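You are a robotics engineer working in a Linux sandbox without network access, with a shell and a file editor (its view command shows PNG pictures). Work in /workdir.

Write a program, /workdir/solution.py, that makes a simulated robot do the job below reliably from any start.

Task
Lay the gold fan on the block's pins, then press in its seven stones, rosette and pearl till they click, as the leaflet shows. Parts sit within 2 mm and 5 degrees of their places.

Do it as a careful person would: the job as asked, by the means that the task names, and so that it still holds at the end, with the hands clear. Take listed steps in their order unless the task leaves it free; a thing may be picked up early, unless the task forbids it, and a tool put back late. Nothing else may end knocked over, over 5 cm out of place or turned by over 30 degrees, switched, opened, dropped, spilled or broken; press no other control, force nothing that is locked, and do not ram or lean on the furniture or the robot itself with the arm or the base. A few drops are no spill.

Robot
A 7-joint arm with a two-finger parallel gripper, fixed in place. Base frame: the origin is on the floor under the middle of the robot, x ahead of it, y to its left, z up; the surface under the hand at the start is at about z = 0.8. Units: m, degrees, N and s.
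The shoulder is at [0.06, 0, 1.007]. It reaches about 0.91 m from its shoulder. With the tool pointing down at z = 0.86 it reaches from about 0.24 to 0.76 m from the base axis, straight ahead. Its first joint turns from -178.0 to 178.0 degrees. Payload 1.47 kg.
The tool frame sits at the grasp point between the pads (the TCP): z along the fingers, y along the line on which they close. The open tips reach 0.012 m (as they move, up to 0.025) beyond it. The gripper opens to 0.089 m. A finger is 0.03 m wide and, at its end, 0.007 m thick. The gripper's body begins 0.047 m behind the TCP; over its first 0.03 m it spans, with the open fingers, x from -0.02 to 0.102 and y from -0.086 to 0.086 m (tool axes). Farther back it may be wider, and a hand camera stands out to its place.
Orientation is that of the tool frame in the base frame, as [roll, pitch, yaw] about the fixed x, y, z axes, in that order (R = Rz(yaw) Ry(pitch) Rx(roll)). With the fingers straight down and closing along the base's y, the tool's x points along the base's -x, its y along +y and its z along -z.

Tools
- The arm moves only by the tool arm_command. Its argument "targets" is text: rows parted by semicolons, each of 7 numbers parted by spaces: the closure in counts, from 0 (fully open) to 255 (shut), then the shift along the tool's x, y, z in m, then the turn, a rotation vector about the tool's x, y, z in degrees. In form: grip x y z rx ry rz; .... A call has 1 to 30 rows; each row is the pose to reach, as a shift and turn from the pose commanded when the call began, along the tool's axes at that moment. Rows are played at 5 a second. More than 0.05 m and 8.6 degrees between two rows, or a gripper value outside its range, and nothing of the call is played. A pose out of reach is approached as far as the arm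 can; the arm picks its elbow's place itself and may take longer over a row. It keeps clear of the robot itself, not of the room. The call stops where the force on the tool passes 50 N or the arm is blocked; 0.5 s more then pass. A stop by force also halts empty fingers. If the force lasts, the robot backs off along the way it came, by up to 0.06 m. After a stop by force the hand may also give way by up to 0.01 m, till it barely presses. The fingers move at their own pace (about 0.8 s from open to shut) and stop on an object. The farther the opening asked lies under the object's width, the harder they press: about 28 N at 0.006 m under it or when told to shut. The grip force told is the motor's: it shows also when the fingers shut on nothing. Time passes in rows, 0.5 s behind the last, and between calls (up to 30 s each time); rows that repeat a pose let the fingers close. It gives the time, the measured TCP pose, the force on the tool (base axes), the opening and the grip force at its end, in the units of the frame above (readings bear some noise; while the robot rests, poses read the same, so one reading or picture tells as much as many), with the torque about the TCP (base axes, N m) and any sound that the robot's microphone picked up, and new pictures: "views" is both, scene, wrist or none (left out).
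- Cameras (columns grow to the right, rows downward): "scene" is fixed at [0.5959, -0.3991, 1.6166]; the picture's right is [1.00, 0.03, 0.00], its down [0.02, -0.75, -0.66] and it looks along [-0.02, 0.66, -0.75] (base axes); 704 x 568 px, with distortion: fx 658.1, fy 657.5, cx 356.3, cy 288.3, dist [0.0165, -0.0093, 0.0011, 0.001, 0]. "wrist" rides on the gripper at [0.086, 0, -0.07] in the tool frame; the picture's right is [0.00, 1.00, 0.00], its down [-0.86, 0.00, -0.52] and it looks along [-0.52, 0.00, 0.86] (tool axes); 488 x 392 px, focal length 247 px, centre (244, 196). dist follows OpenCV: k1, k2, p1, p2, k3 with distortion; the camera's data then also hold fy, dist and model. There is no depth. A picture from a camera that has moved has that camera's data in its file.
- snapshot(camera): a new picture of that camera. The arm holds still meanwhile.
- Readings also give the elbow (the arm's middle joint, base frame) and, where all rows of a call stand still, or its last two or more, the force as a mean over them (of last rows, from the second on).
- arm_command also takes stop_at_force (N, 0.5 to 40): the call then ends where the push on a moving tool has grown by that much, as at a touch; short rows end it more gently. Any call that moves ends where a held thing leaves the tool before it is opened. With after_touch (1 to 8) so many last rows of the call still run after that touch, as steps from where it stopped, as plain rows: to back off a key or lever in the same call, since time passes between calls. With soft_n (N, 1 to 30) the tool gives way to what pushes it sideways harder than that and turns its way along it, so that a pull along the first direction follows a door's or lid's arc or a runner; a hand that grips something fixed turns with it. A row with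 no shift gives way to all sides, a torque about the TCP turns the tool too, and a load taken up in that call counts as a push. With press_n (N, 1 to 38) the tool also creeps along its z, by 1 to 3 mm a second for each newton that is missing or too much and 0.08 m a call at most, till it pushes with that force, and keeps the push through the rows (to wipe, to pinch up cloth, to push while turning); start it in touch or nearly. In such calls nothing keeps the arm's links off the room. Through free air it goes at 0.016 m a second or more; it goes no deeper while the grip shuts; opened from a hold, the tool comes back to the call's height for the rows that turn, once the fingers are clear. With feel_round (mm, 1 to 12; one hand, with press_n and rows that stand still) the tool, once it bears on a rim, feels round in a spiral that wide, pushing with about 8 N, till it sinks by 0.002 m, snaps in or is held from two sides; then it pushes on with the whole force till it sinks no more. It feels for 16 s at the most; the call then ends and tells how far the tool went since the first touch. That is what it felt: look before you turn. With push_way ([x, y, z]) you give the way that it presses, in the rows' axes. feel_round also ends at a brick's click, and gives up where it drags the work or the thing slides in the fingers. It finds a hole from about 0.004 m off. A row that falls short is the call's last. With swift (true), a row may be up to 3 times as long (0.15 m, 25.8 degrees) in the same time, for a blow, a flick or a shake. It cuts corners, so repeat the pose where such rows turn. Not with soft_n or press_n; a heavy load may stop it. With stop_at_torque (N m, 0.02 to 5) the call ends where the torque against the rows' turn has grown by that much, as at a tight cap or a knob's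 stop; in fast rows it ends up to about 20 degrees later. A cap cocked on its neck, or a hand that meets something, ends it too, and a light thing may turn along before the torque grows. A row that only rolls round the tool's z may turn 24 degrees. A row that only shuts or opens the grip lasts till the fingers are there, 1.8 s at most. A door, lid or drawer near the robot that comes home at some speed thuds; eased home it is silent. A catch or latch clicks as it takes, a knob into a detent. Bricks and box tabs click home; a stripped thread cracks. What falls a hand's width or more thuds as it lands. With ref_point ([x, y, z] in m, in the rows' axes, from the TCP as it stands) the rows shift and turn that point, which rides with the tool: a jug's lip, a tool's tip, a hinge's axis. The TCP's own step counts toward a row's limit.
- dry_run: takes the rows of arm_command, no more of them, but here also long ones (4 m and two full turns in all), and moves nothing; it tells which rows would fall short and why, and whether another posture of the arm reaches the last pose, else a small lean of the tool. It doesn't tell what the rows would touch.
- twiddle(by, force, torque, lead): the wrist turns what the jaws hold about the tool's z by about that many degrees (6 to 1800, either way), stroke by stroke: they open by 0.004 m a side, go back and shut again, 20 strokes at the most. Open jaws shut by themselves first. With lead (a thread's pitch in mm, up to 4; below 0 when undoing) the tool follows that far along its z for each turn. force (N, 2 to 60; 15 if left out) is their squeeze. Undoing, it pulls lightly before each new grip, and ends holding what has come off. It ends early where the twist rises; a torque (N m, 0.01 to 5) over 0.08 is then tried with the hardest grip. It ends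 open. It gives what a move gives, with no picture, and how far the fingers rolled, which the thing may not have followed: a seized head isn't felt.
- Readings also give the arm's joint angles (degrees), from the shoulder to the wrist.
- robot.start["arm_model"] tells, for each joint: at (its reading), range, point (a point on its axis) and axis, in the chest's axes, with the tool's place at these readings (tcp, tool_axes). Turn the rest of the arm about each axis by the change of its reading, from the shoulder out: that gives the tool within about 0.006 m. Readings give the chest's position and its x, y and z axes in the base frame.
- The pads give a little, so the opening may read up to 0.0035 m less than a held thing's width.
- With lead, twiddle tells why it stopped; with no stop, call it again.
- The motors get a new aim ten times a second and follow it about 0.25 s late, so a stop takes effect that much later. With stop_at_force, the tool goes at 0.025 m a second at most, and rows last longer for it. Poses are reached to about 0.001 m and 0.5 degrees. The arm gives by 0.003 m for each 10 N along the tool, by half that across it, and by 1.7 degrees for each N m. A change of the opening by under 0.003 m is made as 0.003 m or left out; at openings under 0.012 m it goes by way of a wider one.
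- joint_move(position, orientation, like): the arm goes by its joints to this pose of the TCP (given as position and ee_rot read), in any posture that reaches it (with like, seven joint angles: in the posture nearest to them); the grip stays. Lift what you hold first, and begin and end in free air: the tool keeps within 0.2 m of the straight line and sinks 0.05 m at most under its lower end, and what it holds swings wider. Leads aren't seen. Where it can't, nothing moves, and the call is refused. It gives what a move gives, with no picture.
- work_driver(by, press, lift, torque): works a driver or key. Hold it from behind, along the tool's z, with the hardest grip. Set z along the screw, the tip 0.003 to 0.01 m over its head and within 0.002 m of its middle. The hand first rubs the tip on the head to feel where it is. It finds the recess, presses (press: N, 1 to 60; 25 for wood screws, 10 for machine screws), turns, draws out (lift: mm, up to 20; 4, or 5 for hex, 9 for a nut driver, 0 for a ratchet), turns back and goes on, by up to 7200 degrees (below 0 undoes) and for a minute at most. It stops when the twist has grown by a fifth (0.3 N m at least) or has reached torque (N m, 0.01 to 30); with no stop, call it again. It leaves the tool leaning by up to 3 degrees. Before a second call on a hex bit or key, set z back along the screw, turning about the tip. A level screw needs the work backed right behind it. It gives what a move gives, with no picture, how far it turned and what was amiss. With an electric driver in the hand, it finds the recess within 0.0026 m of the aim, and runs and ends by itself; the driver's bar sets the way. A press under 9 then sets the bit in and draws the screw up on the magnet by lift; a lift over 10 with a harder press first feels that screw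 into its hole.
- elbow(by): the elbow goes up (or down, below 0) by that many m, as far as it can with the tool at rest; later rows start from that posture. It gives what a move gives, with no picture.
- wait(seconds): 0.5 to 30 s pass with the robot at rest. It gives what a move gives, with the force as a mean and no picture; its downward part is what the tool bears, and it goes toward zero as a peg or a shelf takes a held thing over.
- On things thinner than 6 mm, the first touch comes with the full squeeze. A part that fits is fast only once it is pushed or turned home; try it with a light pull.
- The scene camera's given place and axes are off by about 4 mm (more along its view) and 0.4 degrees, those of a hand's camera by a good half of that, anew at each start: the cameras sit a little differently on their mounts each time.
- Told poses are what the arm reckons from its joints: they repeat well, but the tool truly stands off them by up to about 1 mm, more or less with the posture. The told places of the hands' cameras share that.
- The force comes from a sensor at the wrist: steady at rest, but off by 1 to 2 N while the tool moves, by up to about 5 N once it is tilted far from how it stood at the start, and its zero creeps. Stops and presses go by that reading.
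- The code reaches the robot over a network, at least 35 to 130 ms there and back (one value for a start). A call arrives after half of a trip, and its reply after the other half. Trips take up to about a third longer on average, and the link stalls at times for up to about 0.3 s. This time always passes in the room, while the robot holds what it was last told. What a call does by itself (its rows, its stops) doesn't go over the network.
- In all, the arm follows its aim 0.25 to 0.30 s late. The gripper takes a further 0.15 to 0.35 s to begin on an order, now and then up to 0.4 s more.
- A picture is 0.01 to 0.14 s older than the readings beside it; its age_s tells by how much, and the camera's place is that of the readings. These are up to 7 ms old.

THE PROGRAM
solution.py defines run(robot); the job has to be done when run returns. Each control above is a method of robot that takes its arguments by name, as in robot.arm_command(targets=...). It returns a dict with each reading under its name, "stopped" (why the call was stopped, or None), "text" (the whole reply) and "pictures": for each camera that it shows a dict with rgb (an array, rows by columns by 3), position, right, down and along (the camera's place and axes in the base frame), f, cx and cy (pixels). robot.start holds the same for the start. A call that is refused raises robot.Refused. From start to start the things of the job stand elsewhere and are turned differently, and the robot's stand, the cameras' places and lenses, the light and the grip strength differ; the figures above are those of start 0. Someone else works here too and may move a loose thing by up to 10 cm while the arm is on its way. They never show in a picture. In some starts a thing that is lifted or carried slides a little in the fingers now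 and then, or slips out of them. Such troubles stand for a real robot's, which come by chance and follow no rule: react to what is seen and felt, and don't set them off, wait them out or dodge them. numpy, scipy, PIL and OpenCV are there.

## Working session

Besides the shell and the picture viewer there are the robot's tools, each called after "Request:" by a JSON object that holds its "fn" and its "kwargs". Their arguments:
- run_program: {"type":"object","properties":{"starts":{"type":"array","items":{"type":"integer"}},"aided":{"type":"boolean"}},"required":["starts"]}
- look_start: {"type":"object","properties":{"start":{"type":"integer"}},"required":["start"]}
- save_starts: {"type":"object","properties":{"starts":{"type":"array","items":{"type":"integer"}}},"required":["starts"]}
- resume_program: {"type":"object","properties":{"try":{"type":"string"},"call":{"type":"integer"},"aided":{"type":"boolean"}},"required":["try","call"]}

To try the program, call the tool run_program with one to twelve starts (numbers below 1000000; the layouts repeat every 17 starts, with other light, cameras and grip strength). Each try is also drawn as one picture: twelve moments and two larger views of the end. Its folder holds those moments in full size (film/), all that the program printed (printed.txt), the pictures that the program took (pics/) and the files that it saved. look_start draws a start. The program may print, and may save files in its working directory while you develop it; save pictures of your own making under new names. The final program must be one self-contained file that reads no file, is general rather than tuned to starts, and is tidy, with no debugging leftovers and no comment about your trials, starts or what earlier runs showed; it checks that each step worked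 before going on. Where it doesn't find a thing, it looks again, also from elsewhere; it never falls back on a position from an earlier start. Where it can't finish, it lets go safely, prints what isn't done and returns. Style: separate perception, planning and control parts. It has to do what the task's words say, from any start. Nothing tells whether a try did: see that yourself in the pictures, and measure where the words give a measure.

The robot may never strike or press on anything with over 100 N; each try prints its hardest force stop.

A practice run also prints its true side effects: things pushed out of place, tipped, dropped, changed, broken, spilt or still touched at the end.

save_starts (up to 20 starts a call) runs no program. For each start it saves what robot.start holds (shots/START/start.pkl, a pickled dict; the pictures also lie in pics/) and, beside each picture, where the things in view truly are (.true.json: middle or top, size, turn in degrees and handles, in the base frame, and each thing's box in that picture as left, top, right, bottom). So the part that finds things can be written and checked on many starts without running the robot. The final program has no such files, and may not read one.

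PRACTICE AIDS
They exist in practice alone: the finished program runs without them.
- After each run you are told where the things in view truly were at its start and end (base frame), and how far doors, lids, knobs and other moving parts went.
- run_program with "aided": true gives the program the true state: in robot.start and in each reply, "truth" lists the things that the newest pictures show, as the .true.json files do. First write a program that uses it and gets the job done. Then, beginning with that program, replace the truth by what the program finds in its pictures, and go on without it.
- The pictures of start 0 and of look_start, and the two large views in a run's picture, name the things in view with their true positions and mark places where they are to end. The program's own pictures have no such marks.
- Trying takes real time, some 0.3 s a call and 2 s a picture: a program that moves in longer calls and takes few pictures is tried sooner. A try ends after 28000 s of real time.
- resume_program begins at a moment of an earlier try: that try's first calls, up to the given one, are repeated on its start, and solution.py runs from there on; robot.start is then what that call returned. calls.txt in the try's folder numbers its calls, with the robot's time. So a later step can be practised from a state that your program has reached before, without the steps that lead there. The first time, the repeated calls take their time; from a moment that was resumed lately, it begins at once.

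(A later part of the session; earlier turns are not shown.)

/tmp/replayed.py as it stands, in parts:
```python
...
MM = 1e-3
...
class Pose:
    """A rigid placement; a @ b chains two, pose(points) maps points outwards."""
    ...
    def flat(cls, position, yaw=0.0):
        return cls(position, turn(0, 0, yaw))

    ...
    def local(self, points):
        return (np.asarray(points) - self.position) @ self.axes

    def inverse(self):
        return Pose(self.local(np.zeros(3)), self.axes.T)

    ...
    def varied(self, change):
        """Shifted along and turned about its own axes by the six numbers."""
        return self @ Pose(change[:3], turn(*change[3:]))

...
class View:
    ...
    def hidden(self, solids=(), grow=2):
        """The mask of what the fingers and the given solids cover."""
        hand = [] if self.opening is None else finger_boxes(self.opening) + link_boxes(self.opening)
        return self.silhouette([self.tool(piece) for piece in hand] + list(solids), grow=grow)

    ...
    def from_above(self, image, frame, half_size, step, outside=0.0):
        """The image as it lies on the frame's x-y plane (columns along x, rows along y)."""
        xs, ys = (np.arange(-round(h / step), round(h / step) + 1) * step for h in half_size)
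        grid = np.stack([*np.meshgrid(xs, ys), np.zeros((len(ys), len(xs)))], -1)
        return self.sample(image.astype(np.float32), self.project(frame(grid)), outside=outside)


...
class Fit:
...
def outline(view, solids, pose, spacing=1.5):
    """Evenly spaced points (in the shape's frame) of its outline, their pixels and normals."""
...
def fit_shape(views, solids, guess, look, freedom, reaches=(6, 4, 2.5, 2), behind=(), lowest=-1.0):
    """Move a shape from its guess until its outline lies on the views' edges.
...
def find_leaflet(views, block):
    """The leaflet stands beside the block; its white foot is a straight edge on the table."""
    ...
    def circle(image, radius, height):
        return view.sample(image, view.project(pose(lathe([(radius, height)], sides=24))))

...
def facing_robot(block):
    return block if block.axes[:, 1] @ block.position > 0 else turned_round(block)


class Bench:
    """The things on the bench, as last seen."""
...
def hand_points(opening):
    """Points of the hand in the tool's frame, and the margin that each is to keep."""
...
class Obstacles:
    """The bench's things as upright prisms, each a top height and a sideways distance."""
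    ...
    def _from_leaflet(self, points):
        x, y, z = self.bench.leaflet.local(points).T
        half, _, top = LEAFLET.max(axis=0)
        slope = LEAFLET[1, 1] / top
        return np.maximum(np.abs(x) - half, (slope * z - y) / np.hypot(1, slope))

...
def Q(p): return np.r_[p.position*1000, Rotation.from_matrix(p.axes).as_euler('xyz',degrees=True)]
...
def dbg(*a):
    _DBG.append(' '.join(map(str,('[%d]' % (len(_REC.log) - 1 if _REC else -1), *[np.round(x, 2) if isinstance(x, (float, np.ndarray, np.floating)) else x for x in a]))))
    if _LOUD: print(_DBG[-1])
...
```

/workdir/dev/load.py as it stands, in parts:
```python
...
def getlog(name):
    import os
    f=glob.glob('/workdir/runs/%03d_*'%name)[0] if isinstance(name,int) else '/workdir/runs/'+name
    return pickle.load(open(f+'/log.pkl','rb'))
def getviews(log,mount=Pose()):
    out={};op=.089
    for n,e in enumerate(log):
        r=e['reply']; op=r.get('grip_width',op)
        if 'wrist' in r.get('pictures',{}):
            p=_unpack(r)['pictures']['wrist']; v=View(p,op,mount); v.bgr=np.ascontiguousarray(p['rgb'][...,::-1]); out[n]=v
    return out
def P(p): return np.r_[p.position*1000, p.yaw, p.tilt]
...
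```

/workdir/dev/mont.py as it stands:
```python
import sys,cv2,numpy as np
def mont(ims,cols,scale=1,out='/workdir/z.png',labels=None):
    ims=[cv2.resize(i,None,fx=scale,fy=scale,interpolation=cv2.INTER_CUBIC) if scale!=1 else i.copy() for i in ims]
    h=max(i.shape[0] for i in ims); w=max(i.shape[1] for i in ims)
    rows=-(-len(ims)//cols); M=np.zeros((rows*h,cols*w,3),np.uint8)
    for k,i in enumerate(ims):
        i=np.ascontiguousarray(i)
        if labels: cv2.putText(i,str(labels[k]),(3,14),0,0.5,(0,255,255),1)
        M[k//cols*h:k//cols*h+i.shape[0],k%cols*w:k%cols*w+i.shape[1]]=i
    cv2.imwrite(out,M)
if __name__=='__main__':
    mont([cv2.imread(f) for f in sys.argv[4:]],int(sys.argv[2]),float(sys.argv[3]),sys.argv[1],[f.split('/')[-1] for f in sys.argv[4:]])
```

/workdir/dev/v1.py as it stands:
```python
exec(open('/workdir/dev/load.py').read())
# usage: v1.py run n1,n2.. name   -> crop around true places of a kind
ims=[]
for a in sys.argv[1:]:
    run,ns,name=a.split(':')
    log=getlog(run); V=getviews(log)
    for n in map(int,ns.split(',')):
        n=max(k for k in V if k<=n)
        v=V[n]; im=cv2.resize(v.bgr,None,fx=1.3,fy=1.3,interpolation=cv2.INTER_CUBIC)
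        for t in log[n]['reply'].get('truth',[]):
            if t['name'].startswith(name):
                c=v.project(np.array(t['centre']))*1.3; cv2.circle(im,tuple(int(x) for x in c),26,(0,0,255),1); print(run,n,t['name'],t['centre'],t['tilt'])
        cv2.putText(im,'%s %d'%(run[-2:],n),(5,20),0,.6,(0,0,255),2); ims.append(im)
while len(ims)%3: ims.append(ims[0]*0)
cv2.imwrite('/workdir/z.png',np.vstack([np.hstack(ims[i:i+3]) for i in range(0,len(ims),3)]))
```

```bash
cd /workdir; cat > dev/v2.py <<'E'
exec(open('/workdir/dev/load.py').read())
ims=[]
for run in sys.argv[1:]:
    log=getlog(run); V=getviews(log); C=pickle.load(open('/workdir/runs/%s/caps.pkl'%run,'rb'))
    fr=facing_robot(Pose(*C[0]['block'])); mount=Pose(*C[0]['mount'])
    frame=fr@Pose((.14,0.03,-.02)); acc=[]
    for n,v in V.items():
        v.camera=v.told@mount
        if v.camera.position[2]<.93: continue
        hid=v.hidden(grow=8)>0; hid[-20:]=True
        acc.append(np.dstack([v.from_above(np.where(hid,np.nan,v.bgr[...,c].astype(np.float32)),frame,(.62,.33),.002,outside=np.nan) for c in range(3)]))
    import warnings; warnings.simplefilter('ignore')
    im=np.nan_to_num(np.nanmedian(acc,axis=0)).astype(np.uint8).copy()
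    def px(x,y): return (int(round((x-140)/2+310)),int(round((y-30)/2+165)))
    cv2.rectangle(im,px(-340,-220),px(620,220),(0,0,255),1); cv2.line(im,px(-340,-190),px(620,-190),(255,0,0),1)
    ims.append(im[::-1])
while len(ims)%3: ims.append(ims[0]*0)
cv2.imwrite('/workdir/z.png',np.vstack([np.hstack(ims[i:i+3]) for i in range(0,len(ims),3)]))
E
OMP_NUM_THREADS=1 python3 dev/v2.py 026_start4{7,8,9} 026_start5{0,1,2,3,4} 025_start50
```

```text
(no output)
```

View /workdir/z.png

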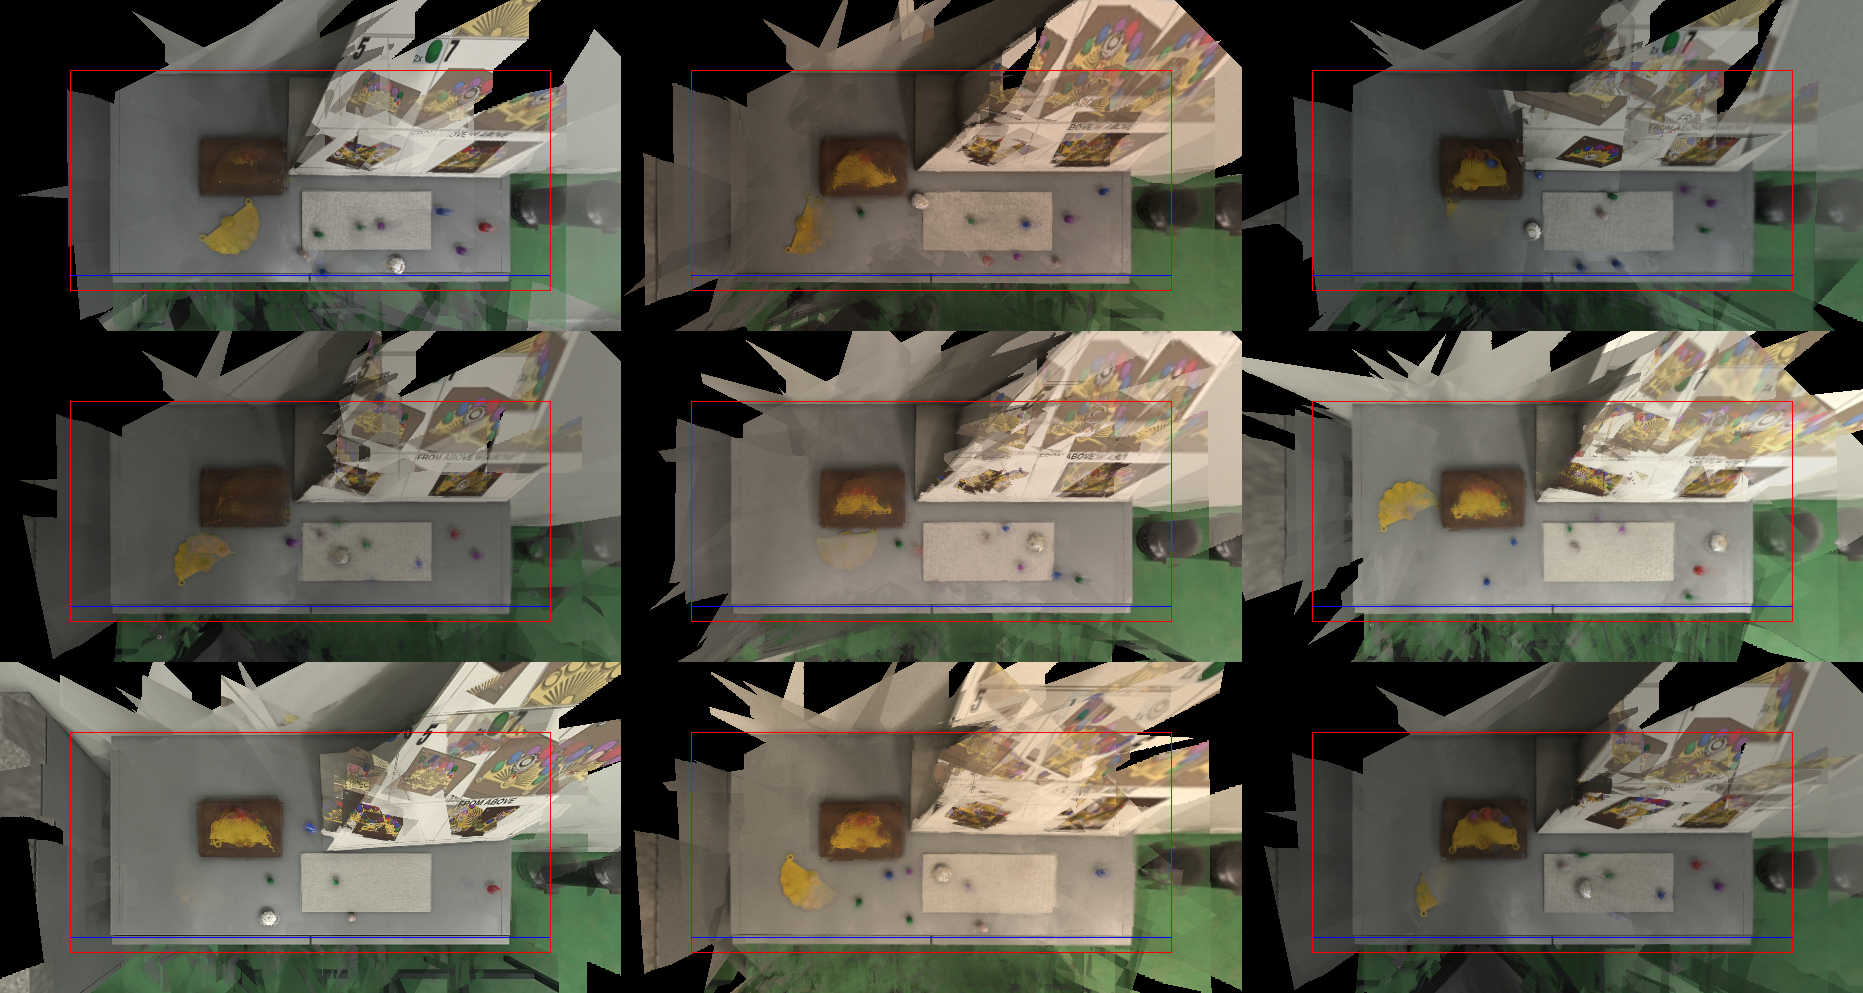

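```bash
cd /workdir; grep -h leaflet runs/02[456]*/dbg.txt | cut -c1-90; OMP_NUM_THREADS=1 python3 dev/v1.py 026_start53:3,5,168,170,176,182:blu
```

```text
[15] leaflet [323.94  18.19 -20.  ] mat [249.13 -81.01 -17.  ] [('fan', 1.0), ('pur', 1.8)
[15] leaflet [313.15  10.   -20.  ] mat [250.69 -78.39 -17.  ] [('fan', 1.0), ('blu', 0.4)
[15] leaflet [315.34  15.97 -20.  ] mat [250.3  -79.36 -17.  ] [('fan', 1.0), ('pur', 1.4)
[15] leaflet [330.91  22.1  -20.  ] mat [250.68 -79.28 -17.  ] [('fan', 1.0), ('red', 1.5)
[15] leaflet [323.94  19.6  -20.  ] mat [248.72 -81.22 -17.  ] [('fan', 1.0), ('red', 2.0)
[15] leaflet [331.09  20.1  -20.  ] mat [250.4  -79.23 -17.  ] [('fan', 1.0), ('pur', 1.6)
[15] leaflet [327.98  20.03 -20.  ] mat [250.12 -78.71 -17.  ] [('fan', 1.0), ('pur', 1.4)
[15] leaflet [329.28  20.22 -20.  ] mat [250.33 -78.48 -17.  ] [('fan', 1.0), ('pur', 1.5)
[15] leaflet [325.58  19.75 -20.  ] mat [249.95 -78.08 -17.  ] [('fan', 1.0), ('red', 1.2)
[15] leaflet [327.33  21.07 -20.  ] mat [250.69 -79.05 -17.  ] [('fan', 1.0), ('pur', 1.4)
[15] leaflet [327.5  19.1 -20. ] mat [251.06 -82.15 -17.  ] [('fan', 1.0), ('red', 2.0), (
[15] leaflet [322.56  18.16 -20.  ] mat [248.7  -78.53 -17.  ] [('fan', 1.0), ('red', 2.0)
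[15] leaflet [316.45   9.22 -20.  ] mat [250.13 -81.36 -17.  ] [('fan', 1.0), ('blu', 1.4)
[15] leaflet [325.64  18.51 -20.  ] mat [249.16 -83.44 -17.  ] [('fan', 1.0), ('red', 2.0)
[15] leaflet [305.29  19.43 -20.  ] mat [250.18 -82.19 -17.  ] [('fan', 1.0), ('red', 1.4)
[15] leaflet [327.48  19.89 -20.  ] mat [250.22 -82.12 -17.  ] [('fan', 1.0), ('pur', 1.5)
[15] leaflet [330.6   19.26 -20.  ] mat [250.98 -82.   -17.  ] [('fan', 1.0), ('red', 1.4)
[15] leaflet [328.63  18.   -20.  ] mat [250.37 -82.05 -17.  ] [('fan', 1.0), ('pur', 2.0)
[15] leaflet [319.05  10.84 -20.  ] mat [250.51 -82.63 -17.  ] [('fan', 1.0), ('blu', 1.2)
[15] leaflet [320.04  16.41 -20.  ] mat [251.83 -78.53 -17.  ] [('fan', 1.0), ('pur', 1.6)
[15] leaflet [315.8    8.55 -20.  ] mat [249.24 -81.87 -17.  ] [('fan', 1.0), ('blu', 1.4)
[15] leaflet [326.    19.19 -20.  ] mat [249.01 -80.43 -17.  ] [('fan', 1.0), ('red', 2.0)
[15] leaflet [300.66  19.25 -20.  ] mat [250.26 -82.16 -17.  ] [('fan', 1.0), ('red', 1.5)
[15] leaflet [329.67  20.13 -20.  ] mat [250.37 -78.6  -17.  ] [('fan', 1.0), ('pur', 1.5)
[15] leaflet [335.09  19.73 -20.  ] mat [251.27 -81.63 -17.  ] [('fan', 1.0), ('red', 1.5)
[15] leaflet [324.78  16.95 -20.  ] mat [250.35 -77.93 -17.  ] [('fan', 1.0), ('pur', 2.0)
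[15] leaflet [320.41  10.95 -20.  ] mat [250.64 -82.57 -17.  ] [('fan', 1.0), ('blu', 1.5)
[15] leaflet [323.79  17.23 -20.  ] mat [252.07 -81.8  -17.  ] [('fan', 1.0), ('pur', 1.6)
026_start53 3 blue stone [0.555, 0.352, 0.81] 0
026_start53 3 blue stone [0.714, 0.135, 0.807] 0
026_start53 5 blue stone [0.555, 0.352, 0.81] 0
026_start53 5 blue stone [0.714, 0.135, 0.807] 0
026_start53 168 blue stone [0.508, 0.509, 0.83] 0
026_start53 168 blue stone [0.572, 0.433, 0.808] 90
026_start53 168 blue stone [0.508, 0.509, 0.83] 0
026_start53 168 blue stone [0.572, 0.433, 0.808] 90
026_start53 175 blue stone [0.508, 0.509, 0.83] 0
026_start53 175 blue stone [0.572, 0.433, 0.808] 90
026_start53 182 blue stone [0.508, 0.509, 0.83] 0
026_start53 182 blue stone [0.572, 0.433, 0.808] 90
```

View /workdir/z.png

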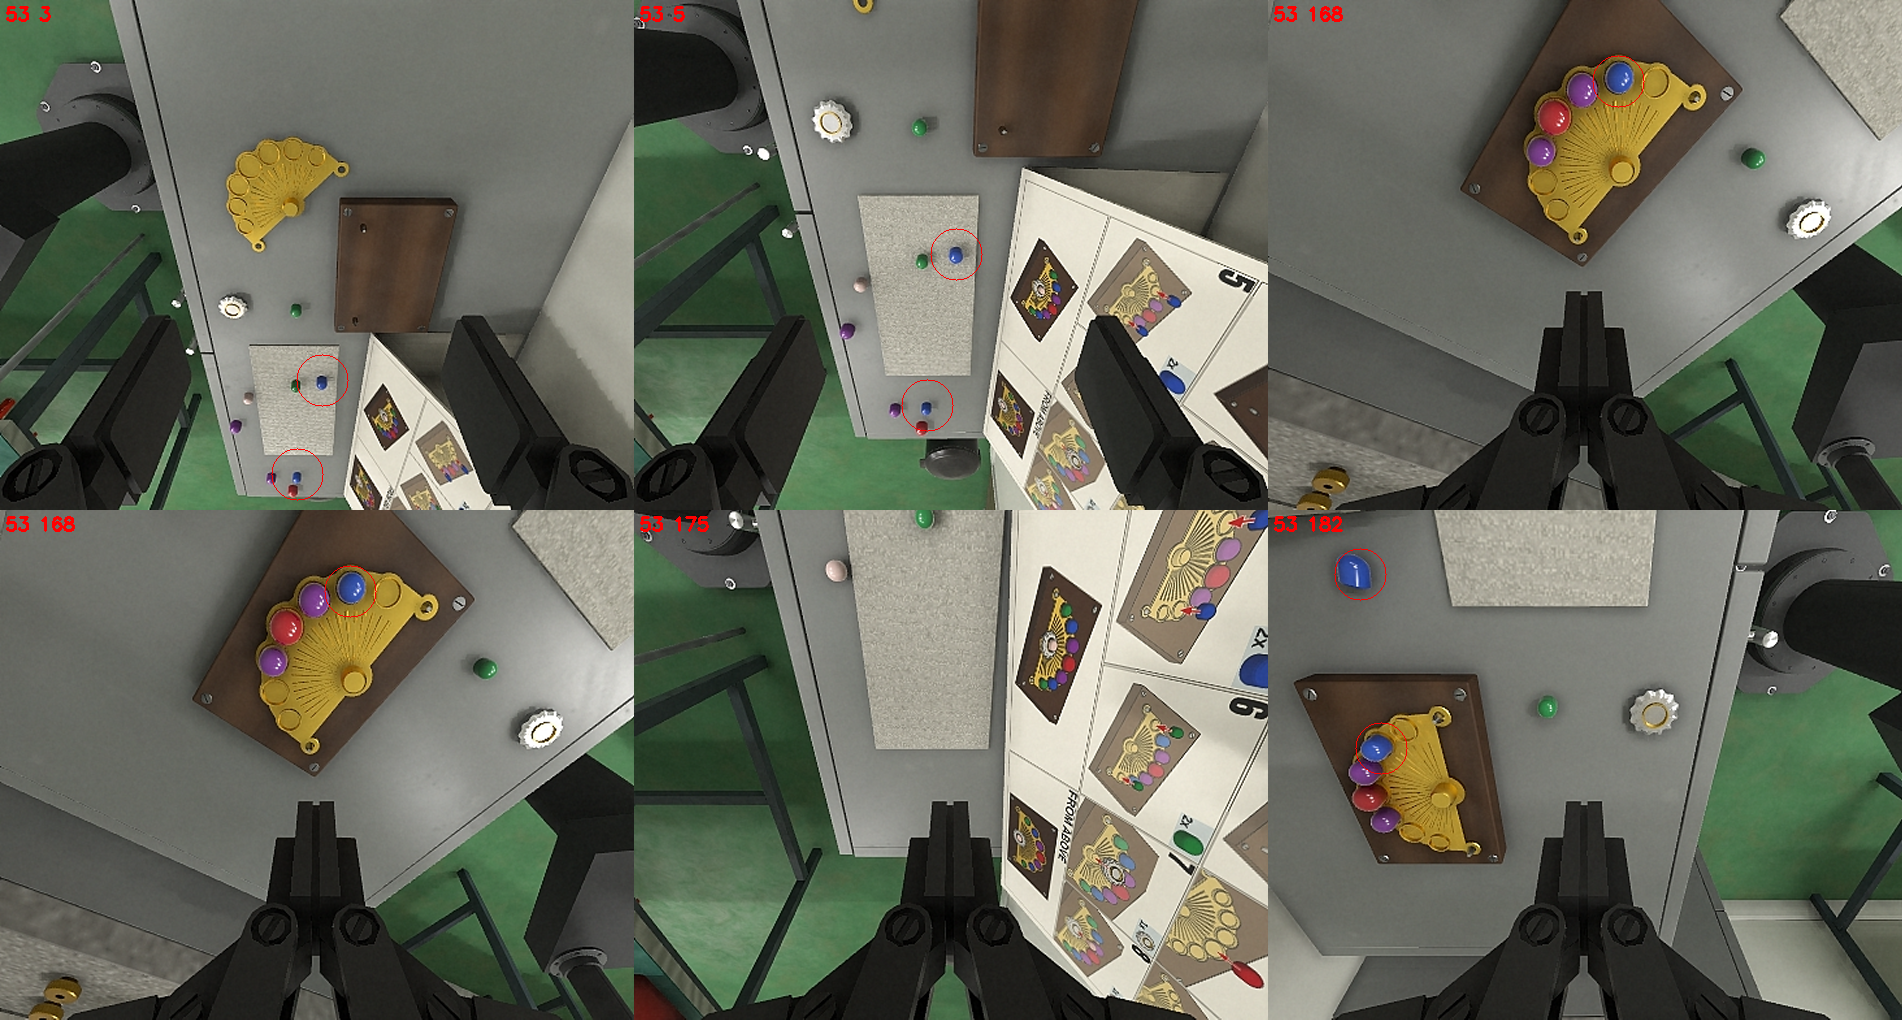

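```bash
cd /workdir; cat > dev/v3.py <<'E'
import glob,pickle,sys,numpy as np,os
for run in sorted(glob.glob('/workdir/runs/'+sys.argv[1])):
    if not os.path.exists(run+'/log.pkl'): continue
    log=pickle.load(open(run+'/log.pkl','rb')); last={}; out=[]
    for n,e in enumerate(log):
        T=e['reply'].get('truth') or []
        for t in T:
            if t['name'].split()[-1] in ('stone','setting','pearl','rosette'): continue
            key=(tuple(np.round(t['centre'],3)),t.get('turn',t.get('yaw')))
            if t['name'] in last and np.linalg.norm(np.subtract(last[t['name']][0][0],key[0]))>.003: out.append((t['name'],last[t['name']],(key,n)))
            last[t['name']]=(key,n)
    print(run[-11:],list(last) if 'leaflet' not in last else '',out)
E
python3 dev/v3.py '02[0-6]*' 2>&1 | cut -c1-300 | grep -v "\[\] \[\]"; python3 - <<'E'
import pickle
log=pickle.load(open('/workdir/runs/026_start53/log.pkl','rb'))
print([ (n,t) for n,e in enumerate(log[:6]) for t in e['reply'].get('truth') or [] if t['name']=='leaflet'][:1])
E
```

```text
020_start24  []
020_start25  []
020_start32  []
020_start33  []
025_start47  []
025_start48  []
025_start49  []
025_start50  []
025_start51  []
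025_start52  []
025_start53  []
025_start54  []
026_start47  []
026_start48  []
026_start49  []
026_start50  []
026_start51  []
026_start52  []
026_start53  [('leaflet', (((np.float64(0.746), np.float64(0.37), np.float64(0.933)), -47.0), 95), (((np.float64(0.781), np.float64(0.312), np.float64(0.933)), -41.0), 96))]
026_start54  []
[(4, {'name': 'leaflet', 'centre': [0.746, 0.37, 0.933], 'size': [0.42, 0.193, 0.265], 'yaw': -47.0, 'tilt': 0, 'foot_top_z': [0.8, 1.065]})]
```

View /workdir/runs/026_start53/film.png

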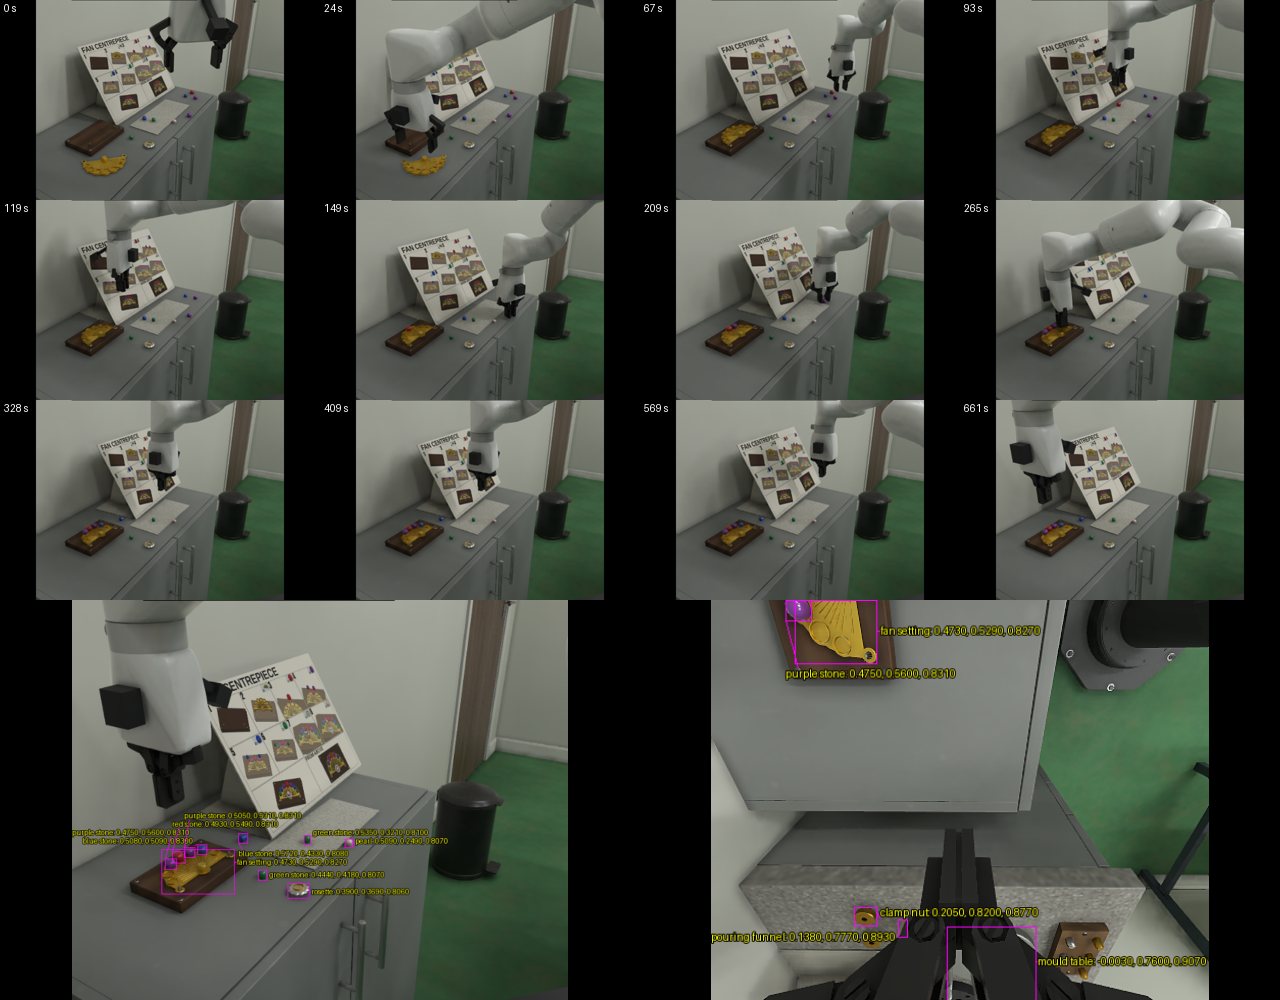

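```bash
cd /workdir; python3 - <<'E'
import pickle
log=pickle.load(open('/workdir/runs/026_start53/log.pkl','rb'))
for n in range(90,100):
    r=log[n]['reply']; print(n,log[n]['name'],r.get('time'),r.get('position'),r.get('ee_rot'),r.get('wrist_force'),r.get('stopped') and r['stopped'][:40],[t['centre'] for t in r.get('truth') or [] if t['name']=='leaflet'])
E
sed -n 1,60p runs/026_start53/dbg.txt | cut -c1-150 | awk -F'[][]' '$2>80 && $2<110'
cat > dev/v4.py <<'E'
# leaflet displacement start->end over all runs, from survey views vs. last views
exec(open('/workdir/dev/load.py').read())
for run in sorted(glob.glob('/workdir/runs/02[1-4]*')):
    import os
    print(run, os.listdir(run)); break
E
python3 dev/v4.py; grep -h -i "leaflet" runs/024_start35/*.txt | cut -c1-200 | head
```

```text
90 arm_command 161.9 [0.5072, 0.5273, 0.8599] [179.8, 0.0, 123.4] [0.0, 0.1, -0.3] None [[0.746, 0.37, 0.933]]
91 arm_command 163.6 [0.5077, 0.5275, 0.8551] [179.8, 0.0, 123.4] [0.1, -0.1, 0.7] stopped in row 5: the force on the tool  [[0.746, 0.37, 0.933]]
92 arm_command 167.1 [0.5071, 0.5267, 0.8537] [179.3, -0.3, 123.3] [0.5, 0.4, 0.7] stopped in row 15: the force on the tool [[0.746, 0.37, 0.933]]
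93 arm_command 168.5 [0.507, 0.5257, 0.8535] [-179.8, -0.1, 123.3] [0.0, -0.1, -0.3] None [[0.746, 0.37, 0.933]]
94 arm_command 169.7 [0.5073, 0.5262, 0.8735] [-179.8, -0.1, 123.3] [-0.1, -0.1, -0.1] None [[0.746, 0.37, 0.933]]
95 arm_command 171.2 [0.5073, 0.5261, 0.8735] [-179.8, -0.1, 123.3] [0.0, -0.1, -0.1] None [[0.746, 0.37, 0.933]]
96 arm_command 175.8 [0.6118, 0.0847, 0.8688] [-179.8, -0.2, 12.0] [0.0, -0.1, 0.0] None [[0.781, 0.312, 0.933]]
97 snapshot None None None None None [[0.781, 0.312, 0.933]]
98 arm_command 178.5 [0.6885, 0.1012, 0.8541] [179.8, 0.0, 12.0] [0.1, 0.1, -0.1] None [[0.781, 0.312, 0.933]]
99 snapshot None None None None None [[0.781, 0.312, 0.933]]
[89] held [ 5.41 -0.   30.43] -> [ 5.4   0.05 30.14] 0.13 0.55 22
[89] fan [0.55 0.25 0.08] 0.12 0.97 197
[91] high 0.76 [0.1, -0.1, 0.7]
[92] pressed [-0.32  0.45  0.59] 1 [0.5, 0.4, 0.7] stopped in row 15: the force o
[97] purple stone 1 [682.93 100.17 800.     0.     0.  ] 1.0 80 level 800.0
[99] purple stone 2 [683.02 100.12 800.     0.     0.  ] 0.95 140 level 800.0
[99] grasp [687.91 101.16 830.1   12.   180.  ] 29.0 True [-5.  -0.  22.3]
[107] DROP purple stone [653.3  163.82 836.13] [ 385.83 -106.93   16.13]
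[107] trouble test drop of purple stone
/workdir/runs/021_start25 ['dbg.txt', 'film', 'calls.txt', 'solution.py', 'printed.txt', 'pics', 'log.pkl', 'film.png']
[15] leaflet [323.94  18.19 -20.  ] mat [249.13 -81.01 -17.  ] [('fan', 1.0), ('pur', 1.8), ('blu', 1.5), ('blu', 1.4), ('gre', 0.7), ('pea', 1.9), ('red', 1.6), ('pur', 1.5), ('gre', 0.4), ('ros', 0.
```

```bash
cd /workdir; cat > dev/v4.py <<'E'
exec(open('/workdir/dev/load.py').read())
run='026_start53'; log=getlog(run); C=pickle.load(open('/workdir/runs/%s/caps.pkl'%run,'rb'))
b=Bench(Pose(*C[0]['block']))
def lf(t): return Pose.flat((*t['centre'][:2],.8),t['yaw'])@Pose((0,-.093,0))
L=[lf(t) for n in (95,96) for t in log[n]['reply']['truth'] if t['name']=='leaflet']
for l in L: print(P(b.frame.inverse()@l))
b.leaflet=L[0]; ob=Obstacles(b)
r=log[95]['reply']; st=Pose(r['position'],Rotation.from_euler('xyz',r['ee_rot'],degrees=True).as_matrix())
print(log[96]['reply']['text'][:600])
for row in log[96]['kw']['targets'].split(';'):
    x=np.array(row.split(),float); p=st.varied(x[1:]); pts,m=hand_points(.029); w=p(pts); u=w[:,2]<1.065
    d=ob._from_leaflet(w[u]); print(P(b.frame.inverse()@p), round(d.min()*1000,1), pts[u][d.argmin()]*1000, b.leaflet.local(w[u][d.argmin()])*1000)
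E
OMP_NUM_THREADS=1 python3 dev/v4.py
```

```text
[302.47  11.55 -20.    -2.06   0.  ]
[377.95  -4.62 -20.     3.94   0.  ]
time: 175.8
position: [0.6118, 0.0847, 0.8688]
ee_rot: [-179.8, -0.2, 12.0]
wrist_force: [0.0, -0.1, 0.0]
ft_torque: [0.0, -0.01, 0.01]
grip_width: 0.0289
gripper_force: 0.0
joint angles: [28.0, 24.0, -21.9, 104.1, 11.1, 53.8, -10.8]
elbow: [0.214, 0.059, 1.2549]
joints allow a turn about the tool's z of: [210.0, -180.0]
chest position: [0.0, -0.0001, 1.007]
chest axes: [[1.0, 0.0, 0.0], [0.0, 1.0, 0.0], [0.0, 0.0, 1.0]]
[ 26.59  46.39  53.5  168.24 179.78] 19.9 [-38.    56.   -81.33] [-229.88   73.94  154.57]
[ 26.59  46.39  53.5  168.24 179.78] 19.9 [-38.    56.   -81.33] [-229.88   73.94  154.57]
[ 52.33  30.57  53.5  160.82 179.79] 4.2 [-20.    58.5  -36.59] [-214.23   60.12  109.86]
[ 78.08  14.74  53.5  153.4  179.81] 3.3 [ 10.    58.5  -23.09] [-209.1    52.53   96.43]
[103.82  -1.08  53.5  145.98 179.82] 13.8 [ 20.    58.5  -23.09] [-184.01   40.48   96.45]
[129.58 -16.9   53.5  138.56 179.84] 25.7 [ 92.  22. -47.] [-228.79   40.77  120.57]
[155.32 -32.72  53.5  131.14 179.85] 21.4 [110.  22. -47.] [-204.6    45.74  120.58]
[181.07 -48.55  53.5  123.72 179.87] 28.3 [110.  22. -47.] [-165.52   37.68  120.57]
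[206.81 -64.37  53.5  116.3  179.88] 36.8 [110.  22. -47.] [-125.66   27.93  120.56]
[232.56 -80.19  53.5  108.88 179.9 ] 46.7 [110.  22. -47.] [-85.25  16.38 120.55]
[258.3  -96.02  53.5  101.46 179.91] 58.3 [110.  22. -47.] [-44.52   2.98 120.54]
[ 284.06 -111.85   53.5    94.04  179.93] 71.5 [110.  22. -47.] [ -3.72 -12.29 120.54]
[ 309.8  -127.67   53.5    86.62  179.94] 85.4 [110. -22. -47.] [ -7.08 -28.41 120.57]
[ 335.55 -143.49   53.5    79.2   179.96] 96.9 [110. -22. -47.] [ 33.64 -41.71 120.56]
[ 361.29 -159.32   53.5    71.78  179.97] 110.0 [110. -22. -47.] [ 74.44 -56.88 120.54]
[ 387.04 -175.14   53.5    64.36  179.99] 124.7 [110. -22. -47.] [115.08 -73.92 120.51]
[ 412.78 -190.96   53.5    56.94  180.  ] 140.9 [110. -22. -47.] [155.33 -92.79 120.5 ]
[ 412.78 -190.96   53.5    56.94  180.  ] 140.9 [110. -22. -47.] [155.33 -92.79 120.5 ]
[ 412.78 -190.97   48.8    56.94  180.  ] 138.6 [110. -22. -47.] [155.33 -92.8  115.8 ]
[ 412.78 -190.97   48.8    56.94  180.  ] 138.6 [110. -22. -47.] [155.33 -92.8  115.8 ]
```

```bash
cd /workdir; cat > dev/v5.py <<'E'
exec(open('/workdir/dev/load.py').read())
import os,re
def lf(t): return Pose.flat((*t['centre'][:2],.8),t['yaw'])@Pose((0,-.093,0))
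for run in sorted(glob.glob('/workdir/runs/02[056]_*')):
    log=getlog(os.path.basename(run)); T=[t for e in log[:30] for t in e['reply'].get('truth') or [] if t['name']=='leaflet']
    d=open(run+'/dbg.txt').read()
    est=re.search(r'leaflet \[([^]]*)\]',d).group(1); blk=np.array(re.search(r'block \[([^]]*)\]',d).group(1).split(),float)
    fr=facing_robot(Pose.flat(blk[:3]/1000,blk[3]))
    print(run[-11:],est,T and P(fr.inverse()@lf(T[0])))
E
OMP_NUM_THREADS=1 python3 dev/v5.py; sed -n 90,99p runs/026_start53/calls.txt | cut -c1-150
cat > solution.py <<'E'
import numpy as np, pickle
from scipy.spatial.transform import Rotation as R
def run(robot):
    log=pickle.load(open('/workdir/runs/026_start53/log.pkl','rb'))
    rows=[np.array(r.split(),float) for r in log[96]['kw']['targets'].split(';')]
    p0=np.zeros(3); A0=np.eye(3)
    prev=np.zeros(7)
    for r in rows[1:9]:
        for s in (.5,1):
            x=prev+(r-prev)*s
            p=x[1:4]; A=R.from_rotvec(x[4:],degrees=True).as_matrix()
            d=A0.T@(p-p0); w=R.from_matrix(A0.T@A).as_rotvec(degrees=True); p0,A0=p,A
            o=robot.arm_command(targets='%d '%r[0]+' '.join('%.5f'%v for v in (*d,*w)),views='wrist')
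            print(o['position'],o['wrist_force'],[(t['centre'],t['yaw']) for t in o['truth'] if t['name']=='leaflet'])
        prev=r
E
```

```text
020_start24 324.01  18.54 -20.   [315.6   20.06 -20.     0.07   0.  ]
020_start25 326.07  19.64 -20.   [315.19  21.41 -20.     0.15   0.  ]
020_start32 299.84  19.93 -20.   [293.05  21.88 -20.    -0.96   0.  ]
020_start33 325.72  20.52 -20.   [314.75  22.18 -20.     0.16   0.  ]
025_start47 316.45   9.22 -20.   [303.02  13.22 -20.    -0.8    0.  ]
025_start48 325.64  18.51 -20.   [315.67  18.92 -20.    -0.28   0.  ]
025_start49 305.29  19.43 -20.   [292.09  20.58 -20.    -1.18   0.  ]
025_start50 327.48  19.89 -20.   [315.22  21.28 -20.     0.07   0.  ]
025_start51 330.6   19.26 -20.   [315.93  22.16 -20.     0.17   0.  ]
025_start52 328.63  18.   -20.   [315.96  22.   -20.     0.27   0.  ]
025_start53 319.05  10.84 -20.   [302.66  11.4  -20.    -2.15   0.  ]
025_start54 320.04  16.41 -20.   [305.3   16.06 -20.    -1.28   0.  ]
026_start47 315.8    8.55 -20.   [302.69  12.64 -20.    -0.91   0.  ]
026_start48 326.    19.19 -20.   [315.81  19.06 -20.    -0.27   0.  ]
026_start49 300.66  19.25 -20.   [292.11  20.82 -20.    -1.12   0.  ]
026_start50 329.67  20.13 -20.   [315.38  20.88 -20.     0.07   0.  ]
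026_start51 335.09  19.73 -20.   [316.06  22.29 -20.     0.24   0.  ]
026_start52 324.78  16.95 -20.   [316.04  21.75 -20.     0.21   0.  ]
026_start53 320.41  10.95 -20.   [302.47  11.57 -20.    -2.06   0.  ]
026_start54 323.79  17.23 -20.   [305.34  16.09 -20.    -1.29   0.  ]
90 161.9 s arm_command
91 163.6 s arm_command
92 167.1 s arm_command
93 168.5 s arm_command
94 169.7 s arm_command
95 171.2 s arm_command
96 175.8 s arm_command
97 175.9 s snapshot
98 178.5 s arm_command
99 178.6 s snapshot
```

Request:
{"fn": "resume_program", "kwargs": {"try": "026_start53", "call": 95, "aided": true}}

```text
start 53: the program ran to its end; ended at 185 s after 16 calls; force stops 0; side effects: none; picture: runs/027_start53/film.png
truly, at the start (base frame, m): fan setting middle [0.327, 0.51, 0.807], turned 89.0 degrees; green stone middle [0.535, 0.321, 0.81], turned -71.0 degrees; blue stone middle [0.555, 0.352, 0.81], turned 131.0 degrees; purple stone middle [0.683, 0.1, 0.808], turned -78.0 degrees; red stone middle [0.742, 0.094, 0.808], turned 73.0 degrees; purple stone middle [0.539, 0.181, 0.808], turned 141.0 degrees; blue stone middle [0.714, 0.135, 0.807], turned -43.0 degrees; green stone middle [0.444, 0.418, 0.807], turned 149.0 degrees; rosette middle [0.39, 0.369, 0.806], turned 140.0 degrees; pearl middle [0.509, 0.249, 0.807], turned 124.0 degrees
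truly, at the end (base frame, m): fan setting middle [0.473, 0.529, 0.827], turned -45.0 degrees; green stone middle [0.535, 0.321, 0.81], turned -71.0 degrees; blue stone middle [0.555, 0.352, 0.81], turned 131.0 degrees; purple stone middle [0.683, 0.1, 0.808], turned -78.0 degrees; red stone middle [0.493, 0.549, 0.831], turned -111.0 degrees; purple stone middle [0.504, 0.531, 0.831], turned -114.0 degrees; blue stone middle [0.714, 0.135, 0.807], turned -43.0 degrees; green stone middle [0.444, 0.418, 0.807], turned 149.0 degrees; rosette middle [0.39, 0.369, 0.806], turned 140.0 degrees; pearl middle [0.509, 0.249, 0.807], turned 124.0 degrees; leaflet middle [0.748, 0.368, 0.933], turned -47.0 degrees
truly, parts that move: left low cupboard door turns from 0 (shut) to 108 (open) degrees: 0 at the start, 0 to 0 on the way, 0 at the end; right low cupboard door turns from 0 (shut) to 108 (open) degrees: 0 at the start, 0 to 0 on the way, 0 at the end
[0.5073, 0.526, 0.8735] [-0.1, -0.1, -0.1] [([0.746, 0.37, 0.933], -47.0)]
[0.5073, 0.526, 0.8734] [0.0, -0.1, 0.0] [([0.746, 0.37, 0.933], -47.0)]
[0.5103, 0.5114, 0.8729] [-0.1, -0.1, 0.2] [([0.746, 0.37, 0.933], -47.0)]
[0.5134, 0.4965, 0.8735] [-0.1, 0.0, -0.2] [([0.746, 0.37, 0.933], -47.0)]
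[0.5172, 0.4817, 0.8726] [0.0, -0.2, 0.1] [([0.748, 0.368, 0.933], -47.0)]
[0.5201, 0.4688, 0.8732] [-0.3, 0.3, -0.4] [([0.748, 0.368, 0.933], -47.0)]
[0.5242, 0.4532, 0.8729] [0.3, -0.1, 0.1] [([0.748, 0.368, 0.933], -47.0)]
[0.5278, 0.4381, 0.8729] [-0.1, 0.2, -0.3] [([0.748, 0.368, 0.933], -47.0)]
[0.5315, 0.4238, 0.8732] [-0.2, -0.1, 0.0] [([0.748, 0.368, 0.933], -47.0)]
[0.5352, 0.4084, 0.8734] [0.1, 0.0, -0.2] [([0.748, 0.368, 0.933], -47.0)]
[0.5384, 0.3937, 0.8729] [0.0, 0.0, -0.2] [([0.748, 0.368, 0.933], -47.0)]
[0.5412, 0.3795, 0.8726] [0.1, 0.4, 0.1] [([0.748, 0.368, 0.933], -47.0)]
[0.5456, 0.3648, 0.8733] [0.0, -0.1, 0.0] [([0.748, 0.368, 0.933], -47.0)]
[0.5485, 0.3499, 0.8729] [0.0, -0.1, 0.0] [([0.748, 0.368, 0.933], -47.0)]
[0.5523, 0.3357, 0.8728] [-0.3, 0.4, -0.3] [([0.748, 0.368, 0.933], -47.0)]
[0.5561, 0.3202, 0.8729] [0.3, 0.1, 0.3] [([0.748, 0.368, 0.933], -47.0)]
```

```bash
cd /workdir; cat > dev/v6.py <<'E'
exec(open('/workdir/dev/load.py').read())
import os,re
def lf(t): return Pose.flat((*t['centre'][:2],.8),t['yaw'])@Pose((0,-.093,0))
FACE=MM*np.array([[x,y,z] for x in (-210,210) for y,z in ((-4,0),(155,265))])
ims=[]
for run in sorted(glob.glob('/workdir/runs/026_*')):
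    log=getlog(os.path.basename(run)); T=[t for e in log[:30] for t in e['reply'].get('truth') or [] if t['name']=='leaflet']
    C=pickle.load(open(run+'/caps.pkl','rb')); fr=facing_robot(Pose(*C[0]['block'])); V=getviews(log[:20],Pose(*C[0]['mount']))
    ns=sorted(V)[1:4]; views=[V[n] for n in ns]; tr=lf(T[0])
    rough=find_leaflet(views,fr)
    f=fit_shape(views,[FACE],rough,'bright',(20,5,0,0,0,1),(24,12,6,3,2))
    g=fit_shape(views,[FACE],f.pose,'bright',(5,5,3,3,0,1),(6,4,3,2))
    print(run[-11:],ns,'rough',P(tr.inverse()@rough)[[0,1,3]],'fit',P(tr.inverse()@f.pose)[[0,1,3]],round(f.support,2),f.count,'free',Q(tr.inverse()@g.pose),round(g.support,2))
    if len(ims)<9:
      for v,e in zip(views,f.edges):
        im=v.bgr.copy()
        for q in outline(v,[FACE],f.pose)[1]: cv2.circle(im,tuple(int(x) for x in q),0,(0,0,255))
        for q in e.pixels: cv2.circle(im,tuple(int(x) for x in q),0,(255,0,0))
        ims.append(im)
cv2.imwrite('/workdir/z.png',np.vstack([np.hstack(ims[i:i+3]) for i in range(0,len(ims),3)]))
E
OMP_NUM_THREADS=1 python3 dev/v6.py
```

```text
026_start47 [3, 5, 7] rough [13.37 -4.19 -0.59] fit [ 2.04 -0.29 -0.15] 0.58 266 free [-0.85 -1.03  4.64  1.11 -0.   -0.01] 0.98
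026_start48 [3, 5, 7] rough [14.18  1.23 -0.23] fit [0.97 3.4  0.19] 0.67 289 free [-1.47  2.22  4.99  0.98  0.    0.1 ] 0.95
026_start49 [3, 5, 7] rough [ 7.94 -2.4   0.12] fit [2.88 3.85 0.46] 0.6 265 free [-0.19  2.57  5.2   1.22  0.    0.3 ] 0.95
026_start50 [3, 5, 7] rough [14.62 -0.66 -0.07] fit [ 1.74  1.23 -0.09] 0.71 298 free [-1.17 -0.37  6.22  0.83 -0.   -0.06] 0.99
026_start51 [3, 5, 7] rough [13.92 -4.11 -0.24] fit [ 2.17 -0.22 -0.5 ] 0.61 263 free [-1.13 -1.63  6.49  1.07 -0.   -0.14] 0.94
026_start52 [3, 5, 7] rough [ 9.95 -3.55 -0.71] fit [ 1.14  0.15 -0.19] 0.59 278 free [-1.39 -0.71  5.09  0.96  0.   -0.27] 0.93
026_start53 [3, 5, 7] rough [15.57 -0.74 -0.44] fit [2.55 2.78 0.27] 0.69 307 free [-0.05  0.98  7.36  0.74  0.    0.23] 0.99
026_start54 [3, 5, 7] rough [12.65  0.42 -0.21] fit [2.36 5.26 0.38] 0.64 275 free [-0.53  3.16  8.97  0.41  0.   -0.03] 0.86
```

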